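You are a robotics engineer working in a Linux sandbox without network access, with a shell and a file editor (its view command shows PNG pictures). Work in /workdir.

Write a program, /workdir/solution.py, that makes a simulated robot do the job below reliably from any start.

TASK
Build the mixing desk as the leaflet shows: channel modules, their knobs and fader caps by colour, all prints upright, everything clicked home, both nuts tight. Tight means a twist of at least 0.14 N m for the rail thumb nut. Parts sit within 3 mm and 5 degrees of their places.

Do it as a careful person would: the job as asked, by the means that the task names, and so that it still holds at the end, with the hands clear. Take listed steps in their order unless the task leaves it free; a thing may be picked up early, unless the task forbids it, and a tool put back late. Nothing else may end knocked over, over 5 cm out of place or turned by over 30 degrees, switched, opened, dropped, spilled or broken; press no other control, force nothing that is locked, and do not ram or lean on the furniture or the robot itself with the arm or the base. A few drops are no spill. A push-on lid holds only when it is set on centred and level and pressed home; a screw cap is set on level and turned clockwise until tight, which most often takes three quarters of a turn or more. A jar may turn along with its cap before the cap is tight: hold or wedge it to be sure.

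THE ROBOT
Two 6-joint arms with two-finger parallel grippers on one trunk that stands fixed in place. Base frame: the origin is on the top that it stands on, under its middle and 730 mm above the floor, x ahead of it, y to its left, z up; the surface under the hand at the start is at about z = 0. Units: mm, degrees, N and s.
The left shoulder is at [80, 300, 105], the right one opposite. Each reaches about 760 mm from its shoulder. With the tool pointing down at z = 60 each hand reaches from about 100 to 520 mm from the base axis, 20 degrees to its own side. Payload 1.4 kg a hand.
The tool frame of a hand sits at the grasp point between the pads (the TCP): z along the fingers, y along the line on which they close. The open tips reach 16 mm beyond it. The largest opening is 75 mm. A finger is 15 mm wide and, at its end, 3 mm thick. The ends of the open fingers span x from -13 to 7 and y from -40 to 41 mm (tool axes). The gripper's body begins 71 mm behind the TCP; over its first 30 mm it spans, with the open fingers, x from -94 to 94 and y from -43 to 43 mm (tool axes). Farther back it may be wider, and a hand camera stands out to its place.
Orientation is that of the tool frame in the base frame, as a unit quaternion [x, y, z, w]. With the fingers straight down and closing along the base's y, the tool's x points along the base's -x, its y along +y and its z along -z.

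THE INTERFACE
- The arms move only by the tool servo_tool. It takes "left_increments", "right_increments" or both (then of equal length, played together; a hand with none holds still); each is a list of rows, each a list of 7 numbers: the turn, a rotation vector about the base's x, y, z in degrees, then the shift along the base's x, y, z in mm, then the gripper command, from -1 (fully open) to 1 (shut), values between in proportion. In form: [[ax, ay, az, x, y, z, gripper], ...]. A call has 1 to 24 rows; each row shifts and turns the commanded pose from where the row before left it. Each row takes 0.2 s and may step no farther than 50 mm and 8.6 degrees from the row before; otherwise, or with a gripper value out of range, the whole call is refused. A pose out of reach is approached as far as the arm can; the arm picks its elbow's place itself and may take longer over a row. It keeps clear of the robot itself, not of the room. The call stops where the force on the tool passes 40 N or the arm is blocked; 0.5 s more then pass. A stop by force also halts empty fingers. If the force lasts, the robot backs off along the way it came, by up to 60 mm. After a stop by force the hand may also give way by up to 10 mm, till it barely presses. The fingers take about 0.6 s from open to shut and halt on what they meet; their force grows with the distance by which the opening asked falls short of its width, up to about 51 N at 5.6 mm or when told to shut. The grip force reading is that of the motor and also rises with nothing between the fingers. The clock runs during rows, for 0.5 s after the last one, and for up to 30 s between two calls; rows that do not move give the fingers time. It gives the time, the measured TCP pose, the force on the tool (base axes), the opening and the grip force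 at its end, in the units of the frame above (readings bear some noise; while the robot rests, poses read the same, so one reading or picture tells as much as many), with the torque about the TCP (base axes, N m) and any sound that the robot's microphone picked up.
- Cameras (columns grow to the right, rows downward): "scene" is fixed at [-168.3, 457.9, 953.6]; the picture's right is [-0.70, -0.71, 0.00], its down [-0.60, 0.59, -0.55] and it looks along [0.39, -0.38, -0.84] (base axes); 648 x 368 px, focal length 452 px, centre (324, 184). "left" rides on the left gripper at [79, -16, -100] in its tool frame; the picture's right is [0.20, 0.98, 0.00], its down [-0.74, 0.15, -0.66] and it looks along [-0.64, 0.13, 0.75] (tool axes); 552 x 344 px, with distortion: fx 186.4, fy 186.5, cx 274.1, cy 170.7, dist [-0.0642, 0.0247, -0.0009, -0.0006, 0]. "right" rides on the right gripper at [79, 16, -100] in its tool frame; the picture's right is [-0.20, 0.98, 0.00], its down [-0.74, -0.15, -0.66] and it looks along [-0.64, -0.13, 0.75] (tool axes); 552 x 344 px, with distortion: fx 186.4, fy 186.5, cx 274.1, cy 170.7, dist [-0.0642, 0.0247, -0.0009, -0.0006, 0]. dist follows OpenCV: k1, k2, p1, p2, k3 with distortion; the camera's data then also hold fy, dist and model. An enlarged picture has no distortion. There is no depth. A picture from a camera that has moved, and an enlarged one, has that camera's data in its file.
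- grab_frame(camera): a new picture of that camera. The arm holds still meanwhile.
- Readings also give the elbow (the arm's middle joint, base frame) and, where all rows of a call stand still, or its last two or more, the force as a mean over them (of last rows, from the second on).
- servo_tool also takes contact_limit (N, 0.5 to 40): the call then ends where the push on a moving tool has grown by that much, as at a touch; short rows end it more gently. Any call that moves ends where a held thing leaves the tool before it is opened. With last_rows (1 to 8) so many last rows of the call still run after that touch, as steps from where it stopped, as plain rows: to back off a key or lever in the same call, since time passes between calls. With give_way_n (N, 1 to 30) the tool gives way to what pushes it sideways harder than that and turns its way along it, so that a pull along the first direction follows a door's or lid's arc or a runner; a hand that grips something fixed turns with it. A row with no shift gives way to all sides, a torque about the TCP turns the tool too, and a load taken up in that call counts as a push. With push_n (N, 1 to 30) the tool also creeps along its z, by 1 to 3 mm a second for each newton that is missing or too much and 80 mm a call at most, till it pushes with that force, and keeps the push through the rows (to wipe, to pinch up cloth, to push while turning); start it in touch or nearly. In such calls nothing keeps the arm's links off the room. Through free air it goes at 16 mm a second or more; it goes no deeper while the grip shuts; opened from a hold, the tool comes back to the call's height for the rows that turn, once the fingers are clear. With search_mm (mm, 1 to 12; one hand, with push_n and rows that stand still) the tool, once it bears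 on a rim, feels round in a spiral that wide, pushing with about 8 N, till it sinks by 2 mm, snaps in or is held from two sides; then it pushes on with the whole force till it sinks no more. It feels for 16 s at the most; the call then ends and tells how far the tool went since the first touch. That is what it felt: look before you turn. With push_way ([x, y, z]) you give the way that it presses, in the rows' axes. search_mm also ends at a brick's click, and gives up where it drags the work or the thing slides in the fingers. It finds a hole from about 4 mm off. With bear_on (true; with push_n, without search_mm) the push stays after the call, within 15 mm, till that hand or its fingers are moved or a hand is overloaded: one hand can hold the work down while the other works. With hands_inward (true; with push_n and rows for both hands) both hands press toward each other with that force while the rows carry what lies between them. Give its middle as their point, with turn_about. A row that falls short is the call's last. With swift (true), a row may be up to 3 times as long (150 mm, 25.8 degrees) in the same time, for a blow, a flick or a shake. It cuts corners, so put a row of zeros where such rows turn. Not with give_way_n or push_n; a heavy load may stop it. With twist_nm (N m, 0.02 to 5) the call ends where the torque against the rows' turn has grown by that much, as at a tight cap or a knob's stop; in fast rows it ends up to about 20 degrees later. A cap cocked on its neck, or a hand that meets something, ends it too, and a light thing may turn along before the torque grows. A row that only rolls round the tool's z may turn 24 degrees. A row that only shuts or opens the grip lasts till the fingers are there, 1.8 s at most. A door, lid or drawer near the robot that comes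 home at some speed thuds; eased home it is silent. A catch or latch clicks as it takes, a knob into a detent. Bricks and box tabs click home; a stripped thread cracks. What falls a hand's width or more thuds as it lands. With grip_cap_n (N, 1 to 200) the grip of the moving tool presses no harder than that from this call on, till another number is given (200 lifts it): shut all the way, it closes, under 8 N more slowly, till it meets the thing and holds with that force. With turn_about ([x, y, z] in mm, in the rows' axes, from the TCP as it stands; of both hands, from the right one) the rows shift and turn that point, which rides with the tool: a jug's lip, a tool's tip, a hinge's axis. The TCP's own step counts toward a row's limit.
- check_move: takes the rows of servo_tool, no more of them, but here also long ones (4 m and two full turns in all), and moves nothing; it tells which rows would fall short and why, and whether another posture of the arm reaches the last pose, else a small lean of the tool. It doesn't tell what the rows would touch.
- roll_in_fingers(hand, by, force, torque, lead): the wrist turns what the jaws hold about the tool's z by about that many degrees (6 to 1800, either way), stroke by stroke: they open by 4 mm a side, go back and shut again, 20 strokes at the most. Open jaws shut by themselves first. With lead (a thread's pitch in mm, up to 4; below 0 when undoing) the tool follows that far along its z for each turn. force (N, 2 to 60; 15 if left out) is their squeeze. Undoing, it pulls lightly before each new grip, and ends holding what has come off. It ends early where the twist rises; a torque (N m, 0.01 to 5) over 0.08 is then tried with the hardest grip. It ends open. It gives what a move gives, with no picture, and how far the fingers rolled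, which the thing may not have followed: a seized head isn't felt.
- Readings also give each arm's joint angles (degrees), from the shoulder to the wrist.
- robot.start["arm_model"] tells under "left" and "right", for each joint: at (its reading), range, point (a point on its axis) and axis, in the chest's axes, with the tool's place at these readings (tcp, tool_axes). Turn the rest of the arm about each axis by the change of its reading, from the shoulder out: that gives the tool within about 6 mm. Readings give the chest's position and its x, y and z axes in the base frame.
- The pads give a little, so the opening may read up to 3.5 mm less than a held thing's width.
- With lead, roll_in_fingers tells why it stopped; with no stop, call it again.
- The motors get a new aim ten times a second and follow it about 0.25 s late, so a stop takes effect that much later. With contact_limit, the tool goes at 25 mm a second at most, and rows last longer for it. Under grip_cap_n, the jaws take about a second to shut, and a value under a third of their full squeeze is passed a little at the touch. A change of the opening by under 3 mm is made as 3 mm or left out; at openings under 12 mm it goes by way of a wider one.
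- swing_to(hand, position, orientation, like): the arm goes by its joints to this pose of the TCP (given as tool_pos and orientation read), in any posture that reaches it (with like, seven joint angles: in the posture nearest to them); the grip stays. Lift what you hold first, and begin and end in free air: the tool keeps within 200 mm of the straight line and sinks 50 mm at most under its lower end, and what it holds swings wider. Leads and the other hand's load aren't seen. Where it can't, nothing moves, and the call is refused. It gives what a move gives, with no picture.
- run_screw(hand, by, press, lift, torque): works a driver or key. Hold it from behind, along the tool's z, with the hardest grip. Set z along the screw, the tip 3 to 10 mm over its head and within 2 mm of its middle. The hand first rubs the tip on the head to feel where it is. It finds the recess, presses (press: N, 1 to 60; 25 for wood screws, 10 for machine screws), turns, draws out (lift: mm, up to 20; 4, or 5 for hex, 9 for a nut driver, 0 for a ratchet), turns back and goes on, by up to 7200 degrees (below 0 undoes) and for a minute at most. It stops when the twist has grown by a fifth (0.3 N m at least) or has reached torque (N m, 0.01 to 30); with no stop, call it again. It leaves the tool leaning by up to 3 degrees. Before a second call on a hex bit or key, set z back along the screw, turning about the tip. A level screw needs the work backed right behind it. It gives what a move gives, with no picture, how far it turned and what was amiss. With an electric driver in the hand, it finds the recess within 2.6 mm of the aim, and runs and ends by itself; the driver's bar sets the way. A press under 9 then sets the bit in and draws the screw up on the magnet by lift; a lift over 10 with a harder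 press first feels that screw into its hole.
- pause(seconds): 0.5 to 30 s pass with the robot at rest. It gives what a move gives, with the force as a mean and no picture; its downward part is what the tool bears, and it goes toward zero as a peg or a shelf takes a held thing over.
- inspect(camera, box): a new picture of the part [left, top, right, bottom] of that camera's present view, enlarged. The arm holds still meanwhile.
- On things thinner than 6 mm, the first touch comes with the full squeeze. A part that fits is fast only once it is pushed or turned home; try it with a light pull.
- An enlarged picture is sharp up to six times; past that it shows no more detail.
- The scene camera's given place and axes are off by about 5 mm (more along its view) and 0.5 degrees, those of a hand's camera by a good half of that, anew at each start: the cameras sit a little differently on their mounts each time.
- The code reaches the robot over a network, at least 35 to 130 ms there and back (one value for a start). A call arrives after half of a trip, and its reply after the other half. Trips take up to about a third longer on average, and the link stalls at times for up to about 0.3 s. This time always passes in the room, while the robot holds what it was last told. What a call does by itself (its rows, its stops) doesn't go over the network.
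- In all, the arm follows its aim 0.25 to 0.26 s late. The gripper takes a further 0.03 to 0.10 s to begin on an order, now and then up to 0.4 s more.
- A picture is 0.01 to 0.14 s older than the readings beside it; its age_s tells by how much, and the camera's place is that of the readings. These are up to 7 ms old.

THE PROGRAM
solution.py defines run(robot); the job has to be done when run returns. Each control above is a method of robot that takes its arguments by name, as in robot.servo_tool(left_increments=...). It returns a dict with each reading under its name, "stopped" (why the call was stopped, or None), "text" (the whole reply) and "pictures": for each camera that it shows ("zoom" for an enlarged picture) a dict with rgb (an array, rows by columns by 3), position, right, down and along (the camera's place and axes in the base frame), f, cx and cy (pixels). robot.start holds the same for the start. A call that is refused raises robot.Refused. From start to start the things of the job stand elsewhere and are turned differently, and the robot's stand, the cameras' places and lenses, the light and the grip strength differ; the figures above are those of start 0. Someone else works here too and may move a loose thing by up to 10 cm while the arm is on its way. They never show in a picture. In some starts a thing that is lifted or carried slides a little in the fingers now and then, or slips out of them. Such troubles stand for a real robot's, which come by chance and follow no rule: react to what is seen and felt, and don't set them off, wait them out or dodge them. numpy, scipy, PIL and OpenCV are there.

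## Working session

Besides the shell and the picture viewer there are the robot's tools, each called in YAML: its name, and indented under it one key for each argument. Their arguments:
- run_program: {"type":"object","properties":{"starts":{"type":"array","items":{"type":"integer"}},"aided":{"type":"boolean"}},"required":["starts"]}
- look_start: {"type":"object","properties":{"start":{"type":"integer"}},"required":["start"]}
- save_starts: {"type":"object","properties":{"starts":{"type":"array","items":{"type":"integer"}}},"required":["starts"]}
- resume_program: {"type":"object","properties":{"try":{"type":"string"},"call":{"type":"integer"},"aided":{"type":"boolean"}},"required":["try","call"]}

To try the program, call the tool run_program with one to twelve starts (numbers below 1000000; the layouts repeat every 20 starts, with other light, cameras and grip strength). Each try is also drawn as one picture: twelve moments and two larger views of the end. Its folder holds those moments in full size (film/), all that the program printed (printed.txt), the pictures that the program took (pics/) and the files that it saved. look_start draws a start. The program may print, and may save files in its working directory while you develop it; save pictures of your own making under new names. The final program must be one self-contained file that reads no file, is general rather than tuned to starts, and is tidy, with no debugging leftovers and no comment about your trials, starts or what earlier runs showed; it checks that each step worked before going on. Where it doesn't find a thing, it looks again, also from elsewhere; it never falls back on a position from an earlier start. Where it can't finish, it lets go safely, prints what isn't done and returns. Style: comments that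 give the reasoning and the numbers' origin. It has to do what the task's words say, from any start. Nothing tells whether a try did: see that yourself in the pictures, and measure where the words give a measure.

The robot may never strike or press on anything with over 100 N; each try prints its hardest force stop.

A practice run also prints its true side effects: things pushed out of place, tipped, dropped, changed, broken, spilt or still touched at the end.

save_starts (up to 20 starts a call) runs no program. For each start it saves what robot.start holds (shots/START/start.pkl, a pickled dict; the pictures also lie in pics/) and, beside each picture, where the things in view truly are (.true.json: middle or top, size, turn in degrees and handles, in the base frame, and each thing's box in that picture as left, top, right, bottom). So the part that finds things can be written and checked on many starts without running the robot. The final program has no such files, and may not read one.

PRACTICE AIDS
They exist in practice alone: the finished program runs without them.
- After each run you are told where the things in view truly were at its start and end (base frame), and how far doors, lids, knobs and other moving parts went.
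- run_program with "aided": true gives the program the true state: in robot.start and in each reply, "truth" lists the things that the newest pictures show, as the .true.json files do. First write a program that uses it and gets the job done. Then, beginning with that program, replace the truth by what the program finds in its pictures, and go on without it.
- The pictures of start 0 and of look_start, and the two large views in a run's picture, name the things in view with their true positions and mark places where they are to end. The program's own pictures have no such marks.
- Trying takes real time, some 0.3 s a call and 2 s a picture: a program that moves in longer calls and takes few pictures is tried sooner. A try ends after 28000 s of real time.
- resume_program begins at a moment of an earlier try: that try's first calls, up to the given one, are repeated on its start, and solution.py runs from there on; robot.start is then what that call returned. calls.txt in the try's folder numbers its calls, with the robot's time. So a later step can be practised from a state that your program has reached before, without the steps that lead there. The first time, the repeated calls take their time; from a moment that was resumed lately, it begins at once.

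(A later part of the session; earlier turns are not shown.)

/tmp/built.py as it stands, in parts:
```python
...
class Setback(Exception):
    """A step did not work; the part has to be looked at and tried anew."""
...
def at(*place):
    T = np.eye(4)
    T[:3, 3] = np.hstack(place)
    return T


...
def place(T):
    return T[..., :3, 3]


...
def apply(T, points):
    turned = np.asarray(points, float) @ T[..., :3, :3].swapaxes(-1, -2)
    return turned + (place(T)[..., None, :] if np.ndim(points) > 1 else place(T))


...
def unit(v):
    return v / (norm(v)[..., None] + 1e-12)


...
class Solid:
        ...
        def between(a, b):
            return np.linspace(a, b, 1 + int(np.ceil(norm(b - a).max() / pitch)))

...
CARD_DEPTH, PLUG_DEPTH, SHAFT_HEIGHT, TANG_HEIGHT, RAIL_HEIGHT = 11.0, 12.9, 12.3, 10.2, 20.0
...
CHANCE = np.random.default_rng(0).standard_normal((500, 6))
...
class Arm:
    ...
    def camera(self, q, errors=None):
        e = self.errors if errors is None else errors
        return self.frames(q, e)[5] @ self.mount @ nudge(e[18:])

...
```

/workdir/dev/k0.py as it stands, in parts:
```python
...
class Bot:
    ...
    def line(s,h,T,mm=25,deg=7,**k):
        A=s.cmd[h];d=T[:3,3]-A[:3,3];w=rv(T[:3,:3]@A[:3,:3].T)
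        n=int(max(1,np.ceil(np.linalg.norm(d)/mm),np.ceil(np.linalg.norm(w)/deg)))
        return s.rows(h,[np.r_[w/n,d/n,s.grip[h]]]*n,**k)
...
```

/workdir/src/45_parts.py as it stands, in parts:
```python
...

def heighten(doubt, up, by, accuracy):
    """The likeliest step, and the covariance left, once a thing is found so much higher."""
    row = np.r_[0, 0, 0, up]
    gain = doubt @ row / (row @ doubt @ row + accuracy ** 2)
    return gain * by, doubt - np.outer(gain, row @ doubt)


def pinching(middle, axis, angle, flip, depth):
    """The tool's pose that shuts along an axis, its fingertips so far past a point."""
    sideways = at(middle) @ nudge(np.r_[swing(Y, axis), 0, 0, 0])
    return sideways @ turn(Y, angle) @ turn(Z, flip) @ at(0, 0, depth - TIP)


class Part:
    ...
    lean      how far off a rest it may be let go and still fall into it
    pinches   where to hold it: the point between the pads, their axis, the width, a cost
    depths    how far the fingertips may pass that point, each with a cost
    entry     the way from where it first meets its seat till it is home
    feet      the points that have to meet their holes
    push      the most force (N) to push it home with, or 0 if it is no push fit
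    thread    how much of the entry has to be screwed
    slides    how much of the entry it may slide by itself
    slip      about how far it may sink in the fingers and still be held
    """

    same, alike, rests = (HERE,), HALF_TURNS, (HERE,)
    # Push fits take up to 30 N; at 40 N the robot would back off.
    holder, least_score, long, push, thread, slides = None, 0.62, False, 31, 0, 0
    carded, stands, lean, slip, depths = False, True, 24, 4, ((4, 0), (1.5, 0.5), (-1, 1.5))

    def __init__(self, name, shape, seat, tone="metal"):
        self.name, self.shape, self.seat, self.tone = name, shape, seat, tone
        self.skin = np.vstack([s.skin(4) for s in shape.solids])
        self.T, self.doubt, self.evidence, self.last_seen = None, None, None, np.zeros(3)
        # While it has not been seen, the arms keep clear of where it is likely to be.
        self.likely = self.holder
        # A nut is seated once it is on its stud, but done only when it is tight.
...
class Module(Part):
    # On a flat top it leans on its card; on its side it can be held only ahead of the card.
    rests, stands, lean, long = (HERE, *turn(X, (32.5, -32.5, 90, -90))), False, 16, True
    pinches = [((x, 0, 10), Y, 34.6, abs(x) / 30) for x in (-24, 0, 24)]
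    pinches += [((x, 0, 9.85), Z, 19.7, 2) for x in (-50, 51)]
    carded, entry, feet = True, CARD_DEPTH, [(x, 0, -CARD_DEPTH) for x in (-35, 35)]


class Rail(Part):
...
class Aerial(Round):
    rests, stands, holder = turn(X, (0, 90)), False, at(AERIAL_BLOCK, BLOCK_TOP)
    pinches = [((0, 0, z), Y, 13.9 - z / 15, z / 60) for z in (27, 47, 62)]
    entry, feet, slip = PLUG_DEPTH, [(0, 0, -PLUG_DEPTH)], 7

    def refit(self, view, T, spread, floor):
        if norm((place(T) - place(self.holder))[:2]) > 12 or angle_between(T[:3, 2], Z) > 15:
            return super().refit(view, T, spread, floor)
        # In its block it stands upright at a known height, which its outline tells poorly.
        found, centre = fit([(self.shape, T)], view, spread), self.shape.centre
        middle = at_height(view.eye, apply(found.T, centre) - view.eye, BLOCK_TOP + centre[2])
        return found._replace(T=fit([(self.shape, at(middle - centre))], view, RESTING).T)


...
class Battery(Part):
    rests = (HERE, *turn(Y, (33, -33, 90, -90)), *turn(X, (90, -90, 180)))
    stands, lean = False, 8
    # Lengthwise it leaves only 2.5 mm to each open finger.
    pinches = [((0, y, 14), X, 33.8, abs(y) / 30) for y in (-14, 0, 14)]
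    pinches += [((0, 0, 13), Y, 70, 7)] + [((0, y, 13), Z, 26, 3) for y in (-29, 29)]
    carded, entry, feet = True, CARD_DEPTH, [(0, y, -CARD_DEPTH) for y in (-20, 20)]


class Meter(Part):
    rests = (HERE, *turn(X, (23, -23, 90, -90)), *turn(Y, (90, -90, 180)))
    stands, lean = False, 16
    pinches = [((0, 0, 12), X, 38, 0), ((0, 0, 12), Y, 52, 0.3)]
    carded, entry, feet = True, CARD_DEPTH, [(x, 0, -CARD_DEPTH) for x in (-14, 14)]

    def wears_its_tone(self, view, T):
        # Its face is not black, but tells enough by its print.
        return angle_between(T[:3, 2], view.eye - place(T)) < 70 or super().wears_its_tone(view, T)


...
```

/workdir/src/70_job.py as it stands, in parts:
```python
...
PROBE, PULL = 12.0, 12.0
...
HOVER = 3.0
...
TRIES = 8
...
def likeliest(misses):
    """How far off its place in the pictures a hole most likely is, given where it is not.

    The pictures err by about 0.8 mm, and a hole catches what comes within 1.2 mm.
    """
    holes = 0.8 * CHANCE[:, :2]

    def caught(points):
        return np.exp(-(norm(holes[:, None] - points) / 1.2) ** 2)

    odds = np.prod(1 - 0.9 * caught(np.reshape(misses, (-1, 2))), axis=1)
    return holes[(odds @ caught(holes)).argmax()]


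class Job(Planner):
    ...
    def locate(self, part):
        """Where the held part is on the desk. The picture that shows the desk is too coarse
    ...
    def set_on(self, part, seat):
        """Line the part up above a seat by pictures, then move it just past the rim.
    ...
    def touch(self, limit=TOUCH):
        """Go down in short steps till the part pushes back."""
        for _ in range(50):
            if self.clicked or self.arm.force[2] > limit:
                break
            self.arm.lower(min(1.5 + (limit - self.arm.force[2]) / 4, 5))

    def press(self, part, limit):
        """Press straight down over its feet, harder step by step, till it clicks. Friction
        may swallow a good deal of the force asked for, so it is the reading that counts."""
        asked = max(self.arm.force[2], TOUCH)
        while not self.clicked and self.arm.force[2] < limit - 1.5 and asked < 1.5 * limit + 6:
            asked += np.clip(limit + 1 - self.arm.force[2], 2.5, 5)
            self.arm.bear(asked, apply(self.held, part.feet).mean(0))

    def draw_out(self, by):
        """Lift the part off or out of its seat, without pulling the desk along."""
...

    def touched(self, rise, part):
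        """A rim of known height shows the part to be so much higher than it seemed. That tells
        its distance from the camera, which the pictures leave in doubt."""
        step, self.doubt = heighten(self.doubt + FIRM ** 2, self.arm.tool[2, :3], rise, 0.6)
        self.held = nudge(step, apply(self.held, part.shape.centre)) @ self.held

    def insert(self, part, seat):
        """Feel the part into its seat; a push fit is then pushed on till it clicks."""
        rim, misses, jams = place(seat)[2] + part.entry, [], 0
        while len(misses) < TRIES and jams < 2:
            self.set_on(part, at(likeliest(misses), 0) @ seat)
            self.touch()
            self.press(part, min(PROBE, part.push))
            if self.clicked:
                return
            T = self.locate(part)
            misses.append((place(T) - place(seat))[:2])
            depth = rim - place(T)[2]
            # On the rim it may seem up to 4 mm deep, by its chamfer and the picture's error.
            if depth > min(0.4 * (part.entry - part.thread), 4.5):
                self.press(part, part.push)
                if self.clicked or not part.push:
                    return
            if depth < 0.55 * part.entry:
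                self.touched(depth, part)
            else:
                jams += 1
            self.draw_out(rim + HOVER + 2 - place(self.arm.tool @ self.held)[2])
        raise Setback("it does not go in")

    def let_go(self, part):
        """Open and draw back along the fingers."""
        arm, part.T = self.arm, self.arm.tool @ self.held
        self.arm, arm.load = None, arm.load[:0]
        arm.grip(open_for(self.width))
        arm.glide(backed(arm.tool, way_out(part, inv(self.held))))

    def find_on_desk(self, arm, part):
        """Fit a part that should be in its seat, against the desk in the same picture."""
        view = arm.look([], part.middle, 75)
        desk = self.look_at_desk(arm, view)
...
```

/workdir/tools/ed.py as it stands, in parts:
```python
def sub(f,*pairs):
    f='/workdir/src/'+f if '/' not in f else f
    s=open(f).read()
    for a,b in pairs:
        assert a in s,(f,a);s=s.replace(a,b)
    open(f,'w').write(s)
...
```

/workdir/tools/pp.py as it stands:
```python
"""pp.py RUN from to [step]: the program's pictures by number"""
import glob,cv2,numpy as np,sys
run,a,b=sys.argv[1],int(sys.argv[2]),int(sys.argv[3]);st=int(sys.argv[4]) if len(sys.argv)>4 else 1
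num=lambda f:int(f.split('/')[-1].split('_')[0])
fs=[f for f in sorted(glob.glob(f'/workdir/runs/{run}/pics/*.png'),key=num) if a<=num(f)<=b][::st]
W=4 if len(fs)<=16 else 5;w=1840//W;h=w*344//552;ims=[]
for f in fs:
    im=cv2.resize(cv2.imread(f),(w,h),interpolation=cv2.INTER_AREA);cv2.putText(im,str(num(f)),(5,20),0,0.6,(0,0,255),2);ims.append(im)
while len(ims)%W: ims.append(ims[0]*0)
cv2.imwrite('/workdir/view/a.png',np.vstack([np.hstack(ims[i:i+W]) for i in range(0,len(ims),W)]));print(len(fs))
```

```bash
cd /workdir && PYTHONPATH=tools python - <<'E'
from ed import *
sub('70_job.py',('''    The pictures err by about 0.8 mm, and a hole catches what comes within 1.2 mm.
    """
    holes = 0.8 * CHANCE[:, :2]
''','''    The pictures may err by 1.2 mm, and a hole catches what comes about as near.
    """
    holes = 1.2 * CHANCE[:, :2]
'''))
between('70_job.py','    def touched(self, rise, part):','    def let_go','''    def insert(self, part, seat):
        """Feel the part into its seat; a push fit is then pushed on till it clicks.

        A picture tells least along its line of sight. A part that seems to have sunk into
        the rim is nearer to the camera than it seems, so the aim moves on along that line.
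        """
        arm, mouth = self.arm, at(0, 0, part.entry) @ seat
        sight = unit(apply(mouth, part.feet).mean(0) - place(arm.camera(arm.q)))
        aim, misses, heights, jams = part.nearer * sight, np.zeros((0, 3)), [], 0
        while len(misses) < TRIES and jams < 2:
            self.set_on(part, at(aim) @ at(likeliest((misses - aim)[:, :2]), 0) @ seat)
            self.touch()
            self.press(part, min(PROBE, part.push))
            if self.clicked:
                return
            misses = np.vstack([misses, place(self.locate(part)) - place(mouth)])
            depth = aim[2] - misses[-1, 2]
            # On the rim it may seem up to 4 mm deep, by its chamfer and the picture's error.
            if depth > min(0.4 * (part.entry - part.thread), 4.5):
                self.press(part, part.push)
                if self.clicked or not part.push:
                    return
            if depth < 0.55 * part.entry:
                # Chamfers let it sink, so the higher of two touches counts. It is weighed
                # against the picture's distance by their variances, 0.4 and 4 mm squared.
                heights.append(misses[-1, 2])
                aim = sight * ((0.1 * part.nearer + sight[2] * max(heights[-2:]))
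                               / (0.1 + sight[2] ** 2))
            else:
                jams += 1
            self.draw_out(place(mouth)[2] + aim[2] + HOVER + 2 - place(arm.tool @ self.held)[2])
        raise Setback("it does not go in")

''')
sub('70_job.py',('''    odds = np.prod(1 - 0.9 * caught(np.reshape(misses, (-1, 2))), axis=1)''','''    odds = np.prod(1 - 0.9 * caught(misses), axis=1)'''))
between('45_parts.py','def heighten(','def pinching','')
sub('45_parts.py',('''    slip      about how far it may sink in the fingers and still be held
''','''    slip      about how far it may sink in the fingers and still be held
    nearer    how much nearer to the camera it is than its outline says, as measured by touch
'''),('''    holder, least_score, long, push, thread, slides = None, 0.62, False, 31, 0, 0
''','''    holder, least_score, long, push, thread, slides, nearer = None, 0.62, False, 31, 0, 0, 0
'''),('''    carded, entry, feet = True, CARD_DEPTH, [(x, 0, -CARD_DEPTH) for x in (-35, 35)]
''','''    carded, entry, feet = True, CARD_DEPTH, [(x, 0, -CARD_DEPTH) for x in (-35, 35)]
    nearer = 0.7
'''),('''    entry, feet, slip = PLUG_DEPTH, [(0, 0, -PLUG_DEPTH)], 7
''','''    entry, feet, slip, nearer = PLUG_DEPTH, [(0, 0, -PLUG_DEPTH)], 7, 1.5
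'''),('''    stands, lean = False, 8
''','''    stands, lean, nearer = False, 8, 1.7
'''),('''    stands, lean = False, 16
''','''    stands, lean, nearer = False, 16, 0.9
'''))
E
python tools/build.py /tmp/built.py; grep -n "touched\|heighten" src/*.py dev/tracer.py dev/dry.py; python tools/pp.py 031_start149 760 900 2
```

```text
2527 lines
16
```

View /workdir/view/a.png

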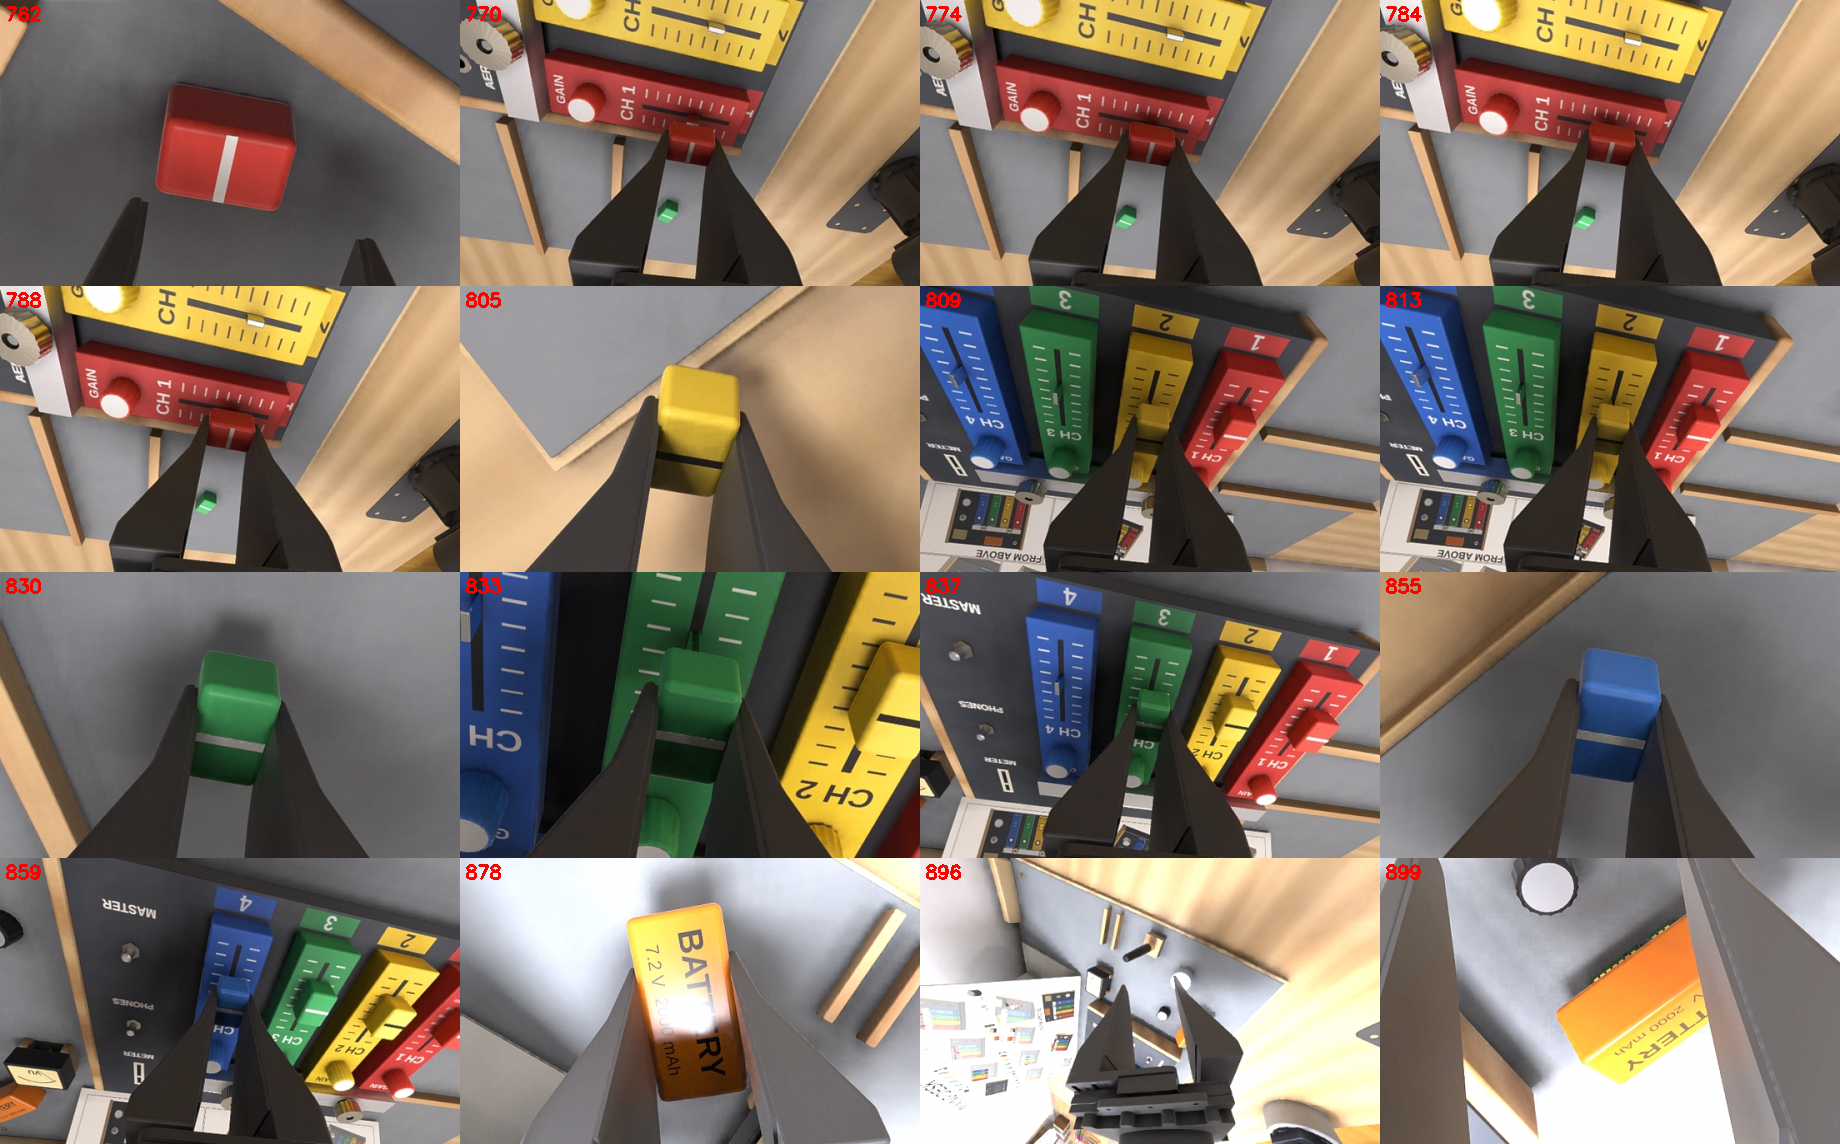

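```bash
cd /workdir && python tools/pp.py 031_start149 893 1030 2
```

```text
32
```

View /workdir/view/a.png

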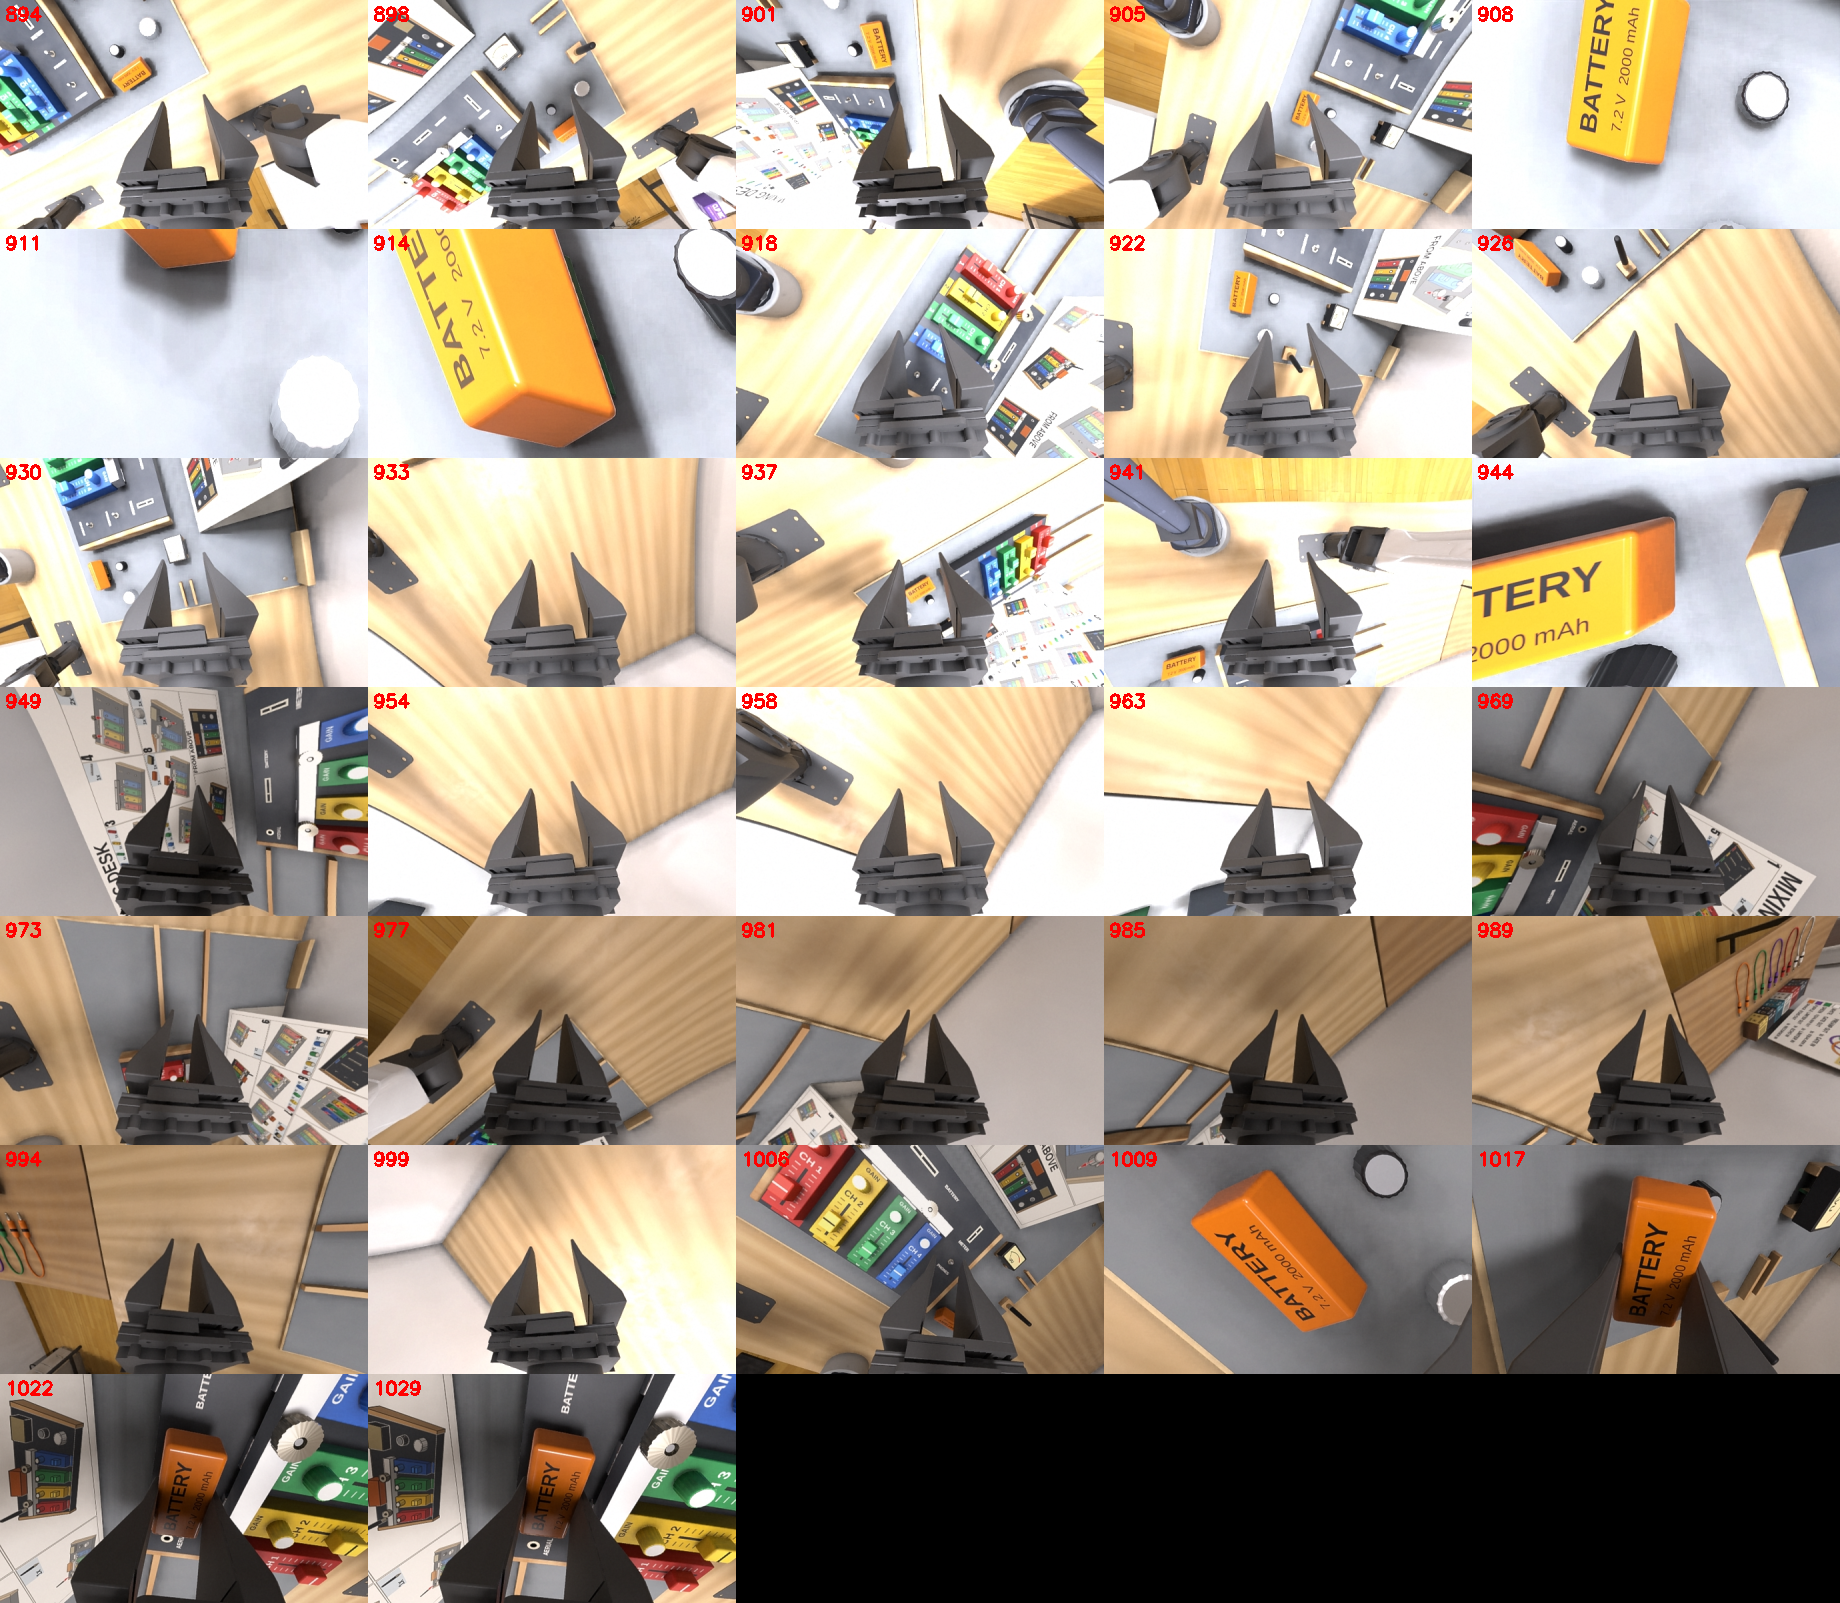

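```bash
cd /workdir && cat > /tmp/exp.py <<'E'
import glob,cv2,numpy as np,json,os
num=lambda f:int(f.split('/')[-1].split('_')[0])
out=[]
for d in sorted(glob.glob('/workdir/runs/0[23][0-9]_*')):
    for cam in ('left','right'):
        fs=sorted(glob.glob(f'{d}/pics/*_{cam}.png'),key=num)[1:12]
        if len(fs)<4: continue
        ims=np.array([cv2.imread(f)[:150] for f in fs]);out.append((round((ims[...,2]>=250).mean(),2),int(np.median(ims)),d.split('/')[-1],cam))
out.sort();print(len(out));print(*out[-14:],sep='\n');print(*sorted(out,key=lambda o:o[1])[:6],sep='\n');print(np.percentile([o[1] for o in out],[5,25,50,75,95]))
E
python /tmp/exp.py; python - <<'E'
import cv2,numpy as np
for n in (908,914,944,878,894,922,918,901):
    import glob
    f=glob.glob(f'/workdir/runs/031_start149/pics/{n}_*.png')[0];im=cv2.imread(f).astype(np.float32)
    h,s,v=cv2.split(cv2.cvtColor(im,cv2.COLOR_BGR2HSV));m=(s>.55)&(h>10)&(h<70)&(v>248)
    print(n,m.sum(),np.histogram(h[m],bins=np.arange(20,66,3))[0],np.percentile(s[m],[5,50,95]).round(2))
print(np.arange(20,66,3))
E
```

```text
149
(np.float64(0.07), 161, '027_start79', 'left')
(np.float64(0.08), 131, '023_start1', 'right')
(np.float64(0.08), 139, '026_start76', 'right')
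(np.float64(0.08), 142, '025_start33', 'right')
(np.float64(0.11), 155, '028_start81', 'left')
(np.float64(0.11), 170, '024_start25', 'left')
(np.float64(0.12), 159, '030_start136', 'left')
(np.float64(0.13), 148, '031_start157', 'left')
(np.float64(0.19), 163, '023_start6', 'left')
(np.float64(0.2), 142, '026_start75', 'left')
(np.float64(0.22), 149, '027_start75', 'left')
(np.float64(0.29), 157, '031_start151', 'left')
(np.float64(0.32), 184, '028_start81', 'right')
(np.float64(0.47), 219, '031_start149', 'right')
(np.float64(0.0), 86, '024_start29', 'right')
(np.float64(0.0), 94, '028_start88', 'right')
(np.float64(0.0), 98, '024_start28', 'right')
(np.float64(0.0), 100, '030_start121', 'right')
(np.float64(0.01), 102, '024_start30', 'right')
(np.float64(0.0), 103, '024_start28', 'left')
[104.  115.  128.  139.  158.6]
908 30861 [    0    31    76   121   377  4361  6718   802  1204 15257  1156   717
    41     0     0] [0.65 0.76 0.78]
914 56269 [    0   358   835   869  1143 18775 10605  1048  1015  1074 13925  6469
   153     0     0] [0.63 0.75 0.77]
944 36018 [  124   716   461   422   413   543   787  1013  1376  9429 17235  2360
  1100    39     0] [0.64 0.73 0.76]
878 4391 [  2   6  36  58 119 169 298 832 838 397 435 575 470 156   0] [0.56 0.63 0.7 ]
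894 1283 [  0   1   6  52 114 193 503 138 124  26   8  15  19  84   0] [0.56 0.74 0.82]
922 1457 [  0   0   0  58 440 101 238 529  24  10   0   0   0   0   0] [0.62 0.77 0.8 ]
918 798 [ 49   0   0   0   0 362  12   4  17  23  31  28  34 238   0] [0.56 0.61 0.66]
901 4202 [  10    7    0   17   69  228  375 1173 1355  817   96    1    7   23
    0] [0.55 0.58 0.79]
[20 23 26 29 32 35 38 41 44 47 50 53 56 59 62 65]
```

```bash
cd /workdir; ls; wc -l src/*; diff -rq src bak_031; cat src/30_vision.py
```

```text
bak_025
bak_026
bak_027
bak_028
bak_030
bak_031
dev
header.txt
old
pics
runs
shots
solution.py
src
start0
tools
view
   226 src/10_geometry.py
   159 src/20_shapes.py
   272 src/30_vision.py
    74 src/35_room.py
   364 src/40_arm.py
   292 src/45_parts.py
   254 src/50_bench.py
   211 src/55_blobs.py
   229 src/60_planner.py
   435 src/70_job.py
  2516 total
Files src/45_parts.py and bak_031/45_parts.py differ
Files src/70_job.py and bak_031/70_job.py differ


# --------------------------------------------------------------------------
# Fitting shapes to pictures by their edges
# --------------------------------------------------------------------------

# Edge strength is the step in brightness per pixel over the brightness itself.
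# Grain gives about 0.01, a clean edge 0.05 to 0.4.
CLEAR_EDGE = 0.05
# Blur and lighting make a part look larger or smaller by this much (mm) all round.
SIZE_DOUBT = 0.1

Edges = namedtuple("Edges", "pixel across gain points hue light loose weight length rough")
Fit = namedtuple("Fit", "T score length information covariance")
CHANCE = np.random.default_rng(0).standard_normal((500, 6))

# Range of hue (degrees) and least saturation of each paint. The table's wood
# has a hue of about 35 and a saturation of up to 0.5.
TONES = {"red": (-20, 13, 0.45), "orange": (13, 32, 0.62), "yellow": (39, 66, 0.53),
         "green": (95, 170, 0.3), "blue": (200, 245, 0.36)}


def tones(rgb):
    """For each paint, which pixels of a picture have it."""
    hue, saturation, value = cv2.split(cv2.cvtColor(rgb, cv2.COLOR_RGB2HSV))
    return {name: ((hue - low) % 360 < high - low) & (saturation > least) & (value > 35)
            for name, (low, high, least) in TONES.items()}


class View:
    """A picture, the camera's pose and the (shape, pose) pairs that may hide things in it."""

    def __init__(self, picture, T, blockers=()):
        self.T, self.blockers = T, list(blockers)
        self.focal = np.array([picture["f"], picture.get("fy", picture["f"])])
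        # The given centre counts from the picture's corner, arrays from a pixel's middle.
        self.centre = np.array([picture["cx"], picture["cy"]]) - 0.5
        self.dist = picture.get("dist", np.zeros(5))
        self.rgb = cv2.GaussianBlur(picture["rgb"].astype(np.float32), (0, 0), 0.6)
        self.size = np.array(self.rgb.shape[1::-1])

    @property
    def eye(self):
        return place(self.T)

    def behind(self, blockers):
        """The same view with more things that may hide others."""
        view = copy.copy(self)
        view.blockers = [*self.blockers, *blockers]
        return view

    def tones(self):
        return tones(self.rgb)

    def taken(self):
        """A mask of the known parts, with a margin."""
        solids = [(s, T) for shape, T in self.blockers if shape.marks for s in shape.solids]
        return cv2.dilate(self.covered((s, T) for s, T in solids if s.hue.any()), disc(4))

    def project(self, points):
        """Pixels of points; those behind the camera land far outside the picture."""
        local = (points - self.eye) @ self.T[:3, :3]
        depth = np.maximum(local[..., 2], 1e-3)
        x, y = (np.clip(local[..., k] / depth, -3, 3) for k in (0, 1))
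        k1, k2, p1, p2, k3 = self.dist
        r = x * x + y * y
        bulge = 1 + r * (k1 + r * (k2 + r * k3))
        bent = [x * bulge + 2 * p1 * x * y + p2 * (r + 2 * x * x),
                y * bulge + 2 * p2 * x * y + p1 * (r + 2 * y * y)]
        return np.stack(bent, -1) * self.focal + self.centre

    def rays(self, pixels):
        K = np.array([[self.focal[0], 0, self.centre[0]], [0, self.focal[1], self.centre[1]],
                      [0, 0, 1]])
        flat = cv2.undistortPoints(np.reshape(pixels, (-1, 1, 2)).astype(float), K, self.dist)
        return unit(np.c_[flat[:, 0], np.ones(len(flat))] @ self.T[:3, :3].T)

    def inside(self, pixels, border=3):
        return ((pixels > border) & (pixels < self.size - 1 - border)).all(-1)

    def colours(self, pixels):
        """The colours at a two-dimensional array of pixels."""
        return cv2.remap(self.rgb, pixels.astype(np.float32), None, cv2.INTER_CUBIC,
                         borderMode=cv2.BORDER_REPLICATE)

    def shows(self, points):
        return self.inside(self.project(points)) & ~self.hidden(points)

    def paint(self, points):
        """The colours at those of the points that are in view."""
        column, row = np.rint(self.project(points[self.shows(points)])).astype(int).T
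        return self.rgb[row, column]

    def hidden(self, points, others=()):
        hidden = np.zeros(len(points), bool)
        for shape, T in (*self.blockers, *others):
            back = inv(T)
            hidden |= shape.hides(apply(back, points), apply(back, self.eye), -0.15)
        return hidden

    def shows_well(self, points):
        """Which points are near, seen steeply enough and clear of the border and the hand."""
        around = points + 15 * np.array([X, Y, -X, -Y])[:, None]
        shown = self.inside(self.project(around), 10).all(0) & ~self.hidden(points)
        shown &= self.hidden(around.reshape(-1, 3) + 40 * Z).reshape(4, -1).sum(0) == 0
        return shown & (norm(self.eye - points) < 400) & (angle_between(self.eye - points, Z) < 52)

    def covered(self, solids):
        """A mask of the pixels that (solid, pose) pairs take up."""
        mask = np.zeros(self.size[::-1], np.uint8)
        for solid, T in solids:
            points = apply(T, solid.hull)
            points = points[angle_between(points - self.eye, self.T[:3, 2]) < 80]
            if len(points):
                cv2.fillConvexPoly(mask, cv2.convexHull(self.project(points).astype(np.int32)), 1)
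        return mask

    def edges(self, shape, T, others=()):
        """The points of a shape's outline, creases and marks that this picture shows."""
        eye = apply(inv(T), self.eye)
        way = unit(eye - shape.points)
        front1, front2 = dot(way, shape.n1), dot(way, shape.n2)
        rim = (front1 > 0) != (front2 > 0)
        flat = (np.minimum(front1, front2) > 0.12) & shape.sharp
        i = np.flatnonzero((rim | flat) & (shape.seen > 0))
        side = unit(np.cross(shape.along[i], way[i]))
        side *= np.sign(dot(side, shape.out[i]) + 1e-9)[:, None]
        local = shape.points[i] + shape.soft[i, None] * np.where(rim[i, None], side, shape.out[i])
        keep = self.inside(self.project(apply(T, local)))
        keep[keep] = ~shape.hides(local[keep], eye, -0.15, shape.owner[i[keep]])
        keep[keep] = ~self.hidden(apply(T, local[keep]), others)
        i, points, side = i[keep], apply(T, local[keep]), side[keep] @ T[:3, :3].T
        pixel = self.project(points)
        rates = np.stack([self.project(points + 0.1 * e) - pixel for e in np.eye(3)], -1) * 10
        tangent = unit(dot(rates, (shape.along[i] @ T[:3, :3].T)[:, None]))
        across = tangent[:, ::-1] * [1, -1]
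        gain = (rates * across[..., None]).sum(1)
        sign = np.sign(dot(gain, side))[:, None]
        crease, mark = ~rim[i] & (shape.owner[i] >= 0), shape.owner[i] < 0
        hue = shape.hue[i] * ~crease[:, None]
        # Any step counts where nothing is known about the two sides, and a little otherwise.
        known = (norm(hue) > 0) | (shape.light[i] != 0)
        loose = np.where(known, np.where(mark, 0, 0.25), 1)
        weight = shape.seen[i] * np.where(crease, 0.3, 1)
        if shape.mirrors:
            rise = np.maximum(shape.n1[i] @ T[2, :3], shape.n2[i] @ T[2, :3])
            weight = np.where(mark, weight, np.interp(rise, (0.3, 0.7), (0.2, 1)))
        return Edges(pixel, across * sign, gain * sign, points, hue, shape.light[i], loose, weight,
                     shape.length[i], shape.rough[i] * norm(gain))

    def responses(self, edges, offsets):
        """How much the picture looks like each edge at the offsets (px) across it."""
        step = offsets[1] - offsets[0]
        pixels = edges.pixel[:, None] + edges.across[:, None] * offsets[:, None]
        beside = edges.across[:, None, ::-1] * [1, -1]
        profile = sum(self.colours(pixels + k * beside) for k in (-1.2, 0, 1.2)) / 3
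        change = gaussian_filter1d(profile, 0.7 / step, axis=1, order=1, mode="nearest") / step
        level = gaussian_filter1d(profile.mean(-1), 3 / step, axis=1, mode="nearest") + 20
        light = change.mean(-1)
        # Shade scales a colour; what is left of the change is one of hue.
        tint = change - profile * (light / (profile.mean(-1) + 1))[..., None]
        wanted = -1.5 * dot(tint, edges.hue[:, None]) - light * edges.light[:, None]
        anything = np.sqrt(light ** 2 + 2 * dot(tint, tint))
        return (np.maximum(wanted, 0) + edges.loose[:, None] * anything) / level


def clarity(response):
    return response ** 2 / (response ** 2 + (CLEAR_EDGE / 2) ** 2)


def nearest_edges(view, edges, reach):
    """Offset (px) and clarity of the best edge within reach of each expected one."""
    offsets = np.arange(-reach - 2, reach + 2.01, 0.5)
    R = view.responses(edges, offsets)
    before, here, after = R[:, :-2], R[:, 1:-1], R[:, 2:]
    peak = (here >= before) & (here > after) & (abs(offsets[1:-1]) <= reach)
    worth = peak * np.sqrt(here) * np.exp(-0.5 * (offsets[1:-1] / reach) ** 2)
    rows, k = np.arange(len(R)), worth.argmax(1)
    a, b, c = before[rows, k], here[rows, k], after[rows, k]
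    fine = np.clip(0.25 * (c - a) / (2 * b - a - c + 1e-9), -0.5, 0.5)
    return offsets[k + 1] + fine, clarity(b) * peak[rows, k]


def weakest_side(view, shape, T):
    """The least share of edges met among those that face one way. Furniture offers
    long straight edges, but seldom ones that close all round."""
    edges = view.edges(shape, T)
    met = nearest_edges(view, edges, 2 + round(np.median(edges.rough)))[1]
    facing = np.maximum(edges.across @ circle(1, 0, sides=12)[:, :2].T, 0) ** 6
    length = edges.weight * edges.length
    return (((length * met) @ facing + 2) / (length @ facing + 2)).min()


def slopes(edges, pivot):
    """Pixels by which each edge moves across itself for a unit of each part of a step."""
    return np.c_[np.radians(np.cross(edges.points - pivot, edges.gain)), edges.gain]


def leeway(turn, shift):
    """Standard deviations of a step, as a matrix that scales six unit variables."""
    return np.diag(np.r_[np.broadcast_to(turn, 3), np.broadcast_to(shift, 3)].astype(float))


def search(view, edges, pivot, spread):
    """The step within the spread that lays most edges on the picture's, and their share.

    Edges are taken to move only across themselves, so one strip of pixels for
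    each serves all guesses. The guesses close in on the best in five rounds.
    """
    edges = Edges(*(column[::1 + len(edges.pixel) // 300] for column in edges))
    J = slopes(edges, pivot) @ spread
    sway = np.median(norm(J))
    reach = int(np.clip(3 * sway + 3, 5, 60))
    R = clarity(view.responses(edges, np.arange(-reach, reach + 1.0)))
    best, rows = np.zeros(6), np.arange(len(R))
    for width in (1.2, 0.7, 0.4, 0.2, 0.1):
        slack = max(0.35 * width * sway, 0.6)
        blurred = gaussian_filter1d(maximum_filter1d(R, 1 + 2 * int(slack / 2), axis=1), slack, 1)
        guesses = np.vstack([best, best + width * CHANCE])
        k = np.clip(np.rint(guesses @ J.T).astype(int) + reach, 0, 2 * reach)
        worth = blurred[rows, k] @ edges.weight * np.exp(-0.008 * dot(guesses, guesses))
        best = guesses[worth.argmax()]
    return best, worth.max() / edges.weight.sum()


def merit(found):
    """Edges met speak for a fit, edges missed against it."""
    return (found.score - 0.35) * found.length


def fit(items, view, spread, pivot=None, rough=True):
    """Move the (shape, pose) pairs as one until their edges lie on the picture's.

    The spread (see leeway) says how far from the given pose the truth may be.
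    Returns the first pair's new pose, the share of edges met, their length and,
    for a step about the pivot, the picture's information and the covariance left.
    """
    shape, T = items[0]
    pivot = apply(T, shape.centre) if pivot is None else pivot
    z, result = np.zeros(6), None
    for reach in (None, None, 3, 2, 1.5) if rough else (3, 2, 1.5):
        step = spread @ z
        moved = [(s, nudge(step, pivot) @ P) for s, P in items]
        each = [view.edges(*item, moved[:k] + moved[k + 1:]) for k, item in enumerate(moved)]
        edges = Edges(*(np.concatenate(column) for column in zip(*each)))
        if len(edges.pixel) < 12:
            return Fit(T, 0.0, 0.0, np.zeros((6, 6)), spread @ spread.T)
        if reach is None:
            narrow = 0.4 if z.any() else 1.0
            z = z + narrow * search(view, edges, pivot + step[3:], narrow * spread)[0]
            continue
        scale = np.maximum(1, edges.rough)
        offset, clear = nearest_edges(view, edges, reach * round(np.median(scale)))
        # A seventh unknown lets the whole be a little larger or smaller than its model.
        G = slopes(edges, pivot + step[3:])
        swell = SIZE_DOUBT * dot(edges.gain, edges.points - pivot - step[3:]) / shape.radius
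        J, left = np.c_[G @ spread, swell], offset
        # Neighbouring points share their errors: a picture counts as some 60 at most.
        trust = edges.weight * clear * 60 / (60 + len(G)) / (0.5 * scale) ** 2
        for width in (reach, reach / 2, reach / 3):
            w = trust / (1 + (left / (width * scale)) ** 2)
            doubt = inv((J.T * w) @ J + np.eye(7))
            change = doubt @ (J.T @ (w * offset) - np.r_[z, 0])
            left = offset - J @ change
        z = z + change[:6]
        length = edges.weight * edges.length
        met = length @ (clear * np.exp(-0.5 * (left / scale) ** 2))
        result = Fit(nudge(spread @ z, pivot) @ T, met / length.sum(), length.sum(),
                     (G.T * w) @ G, spread @ doubt[:6, :6] @ spread.T)
    return result
```

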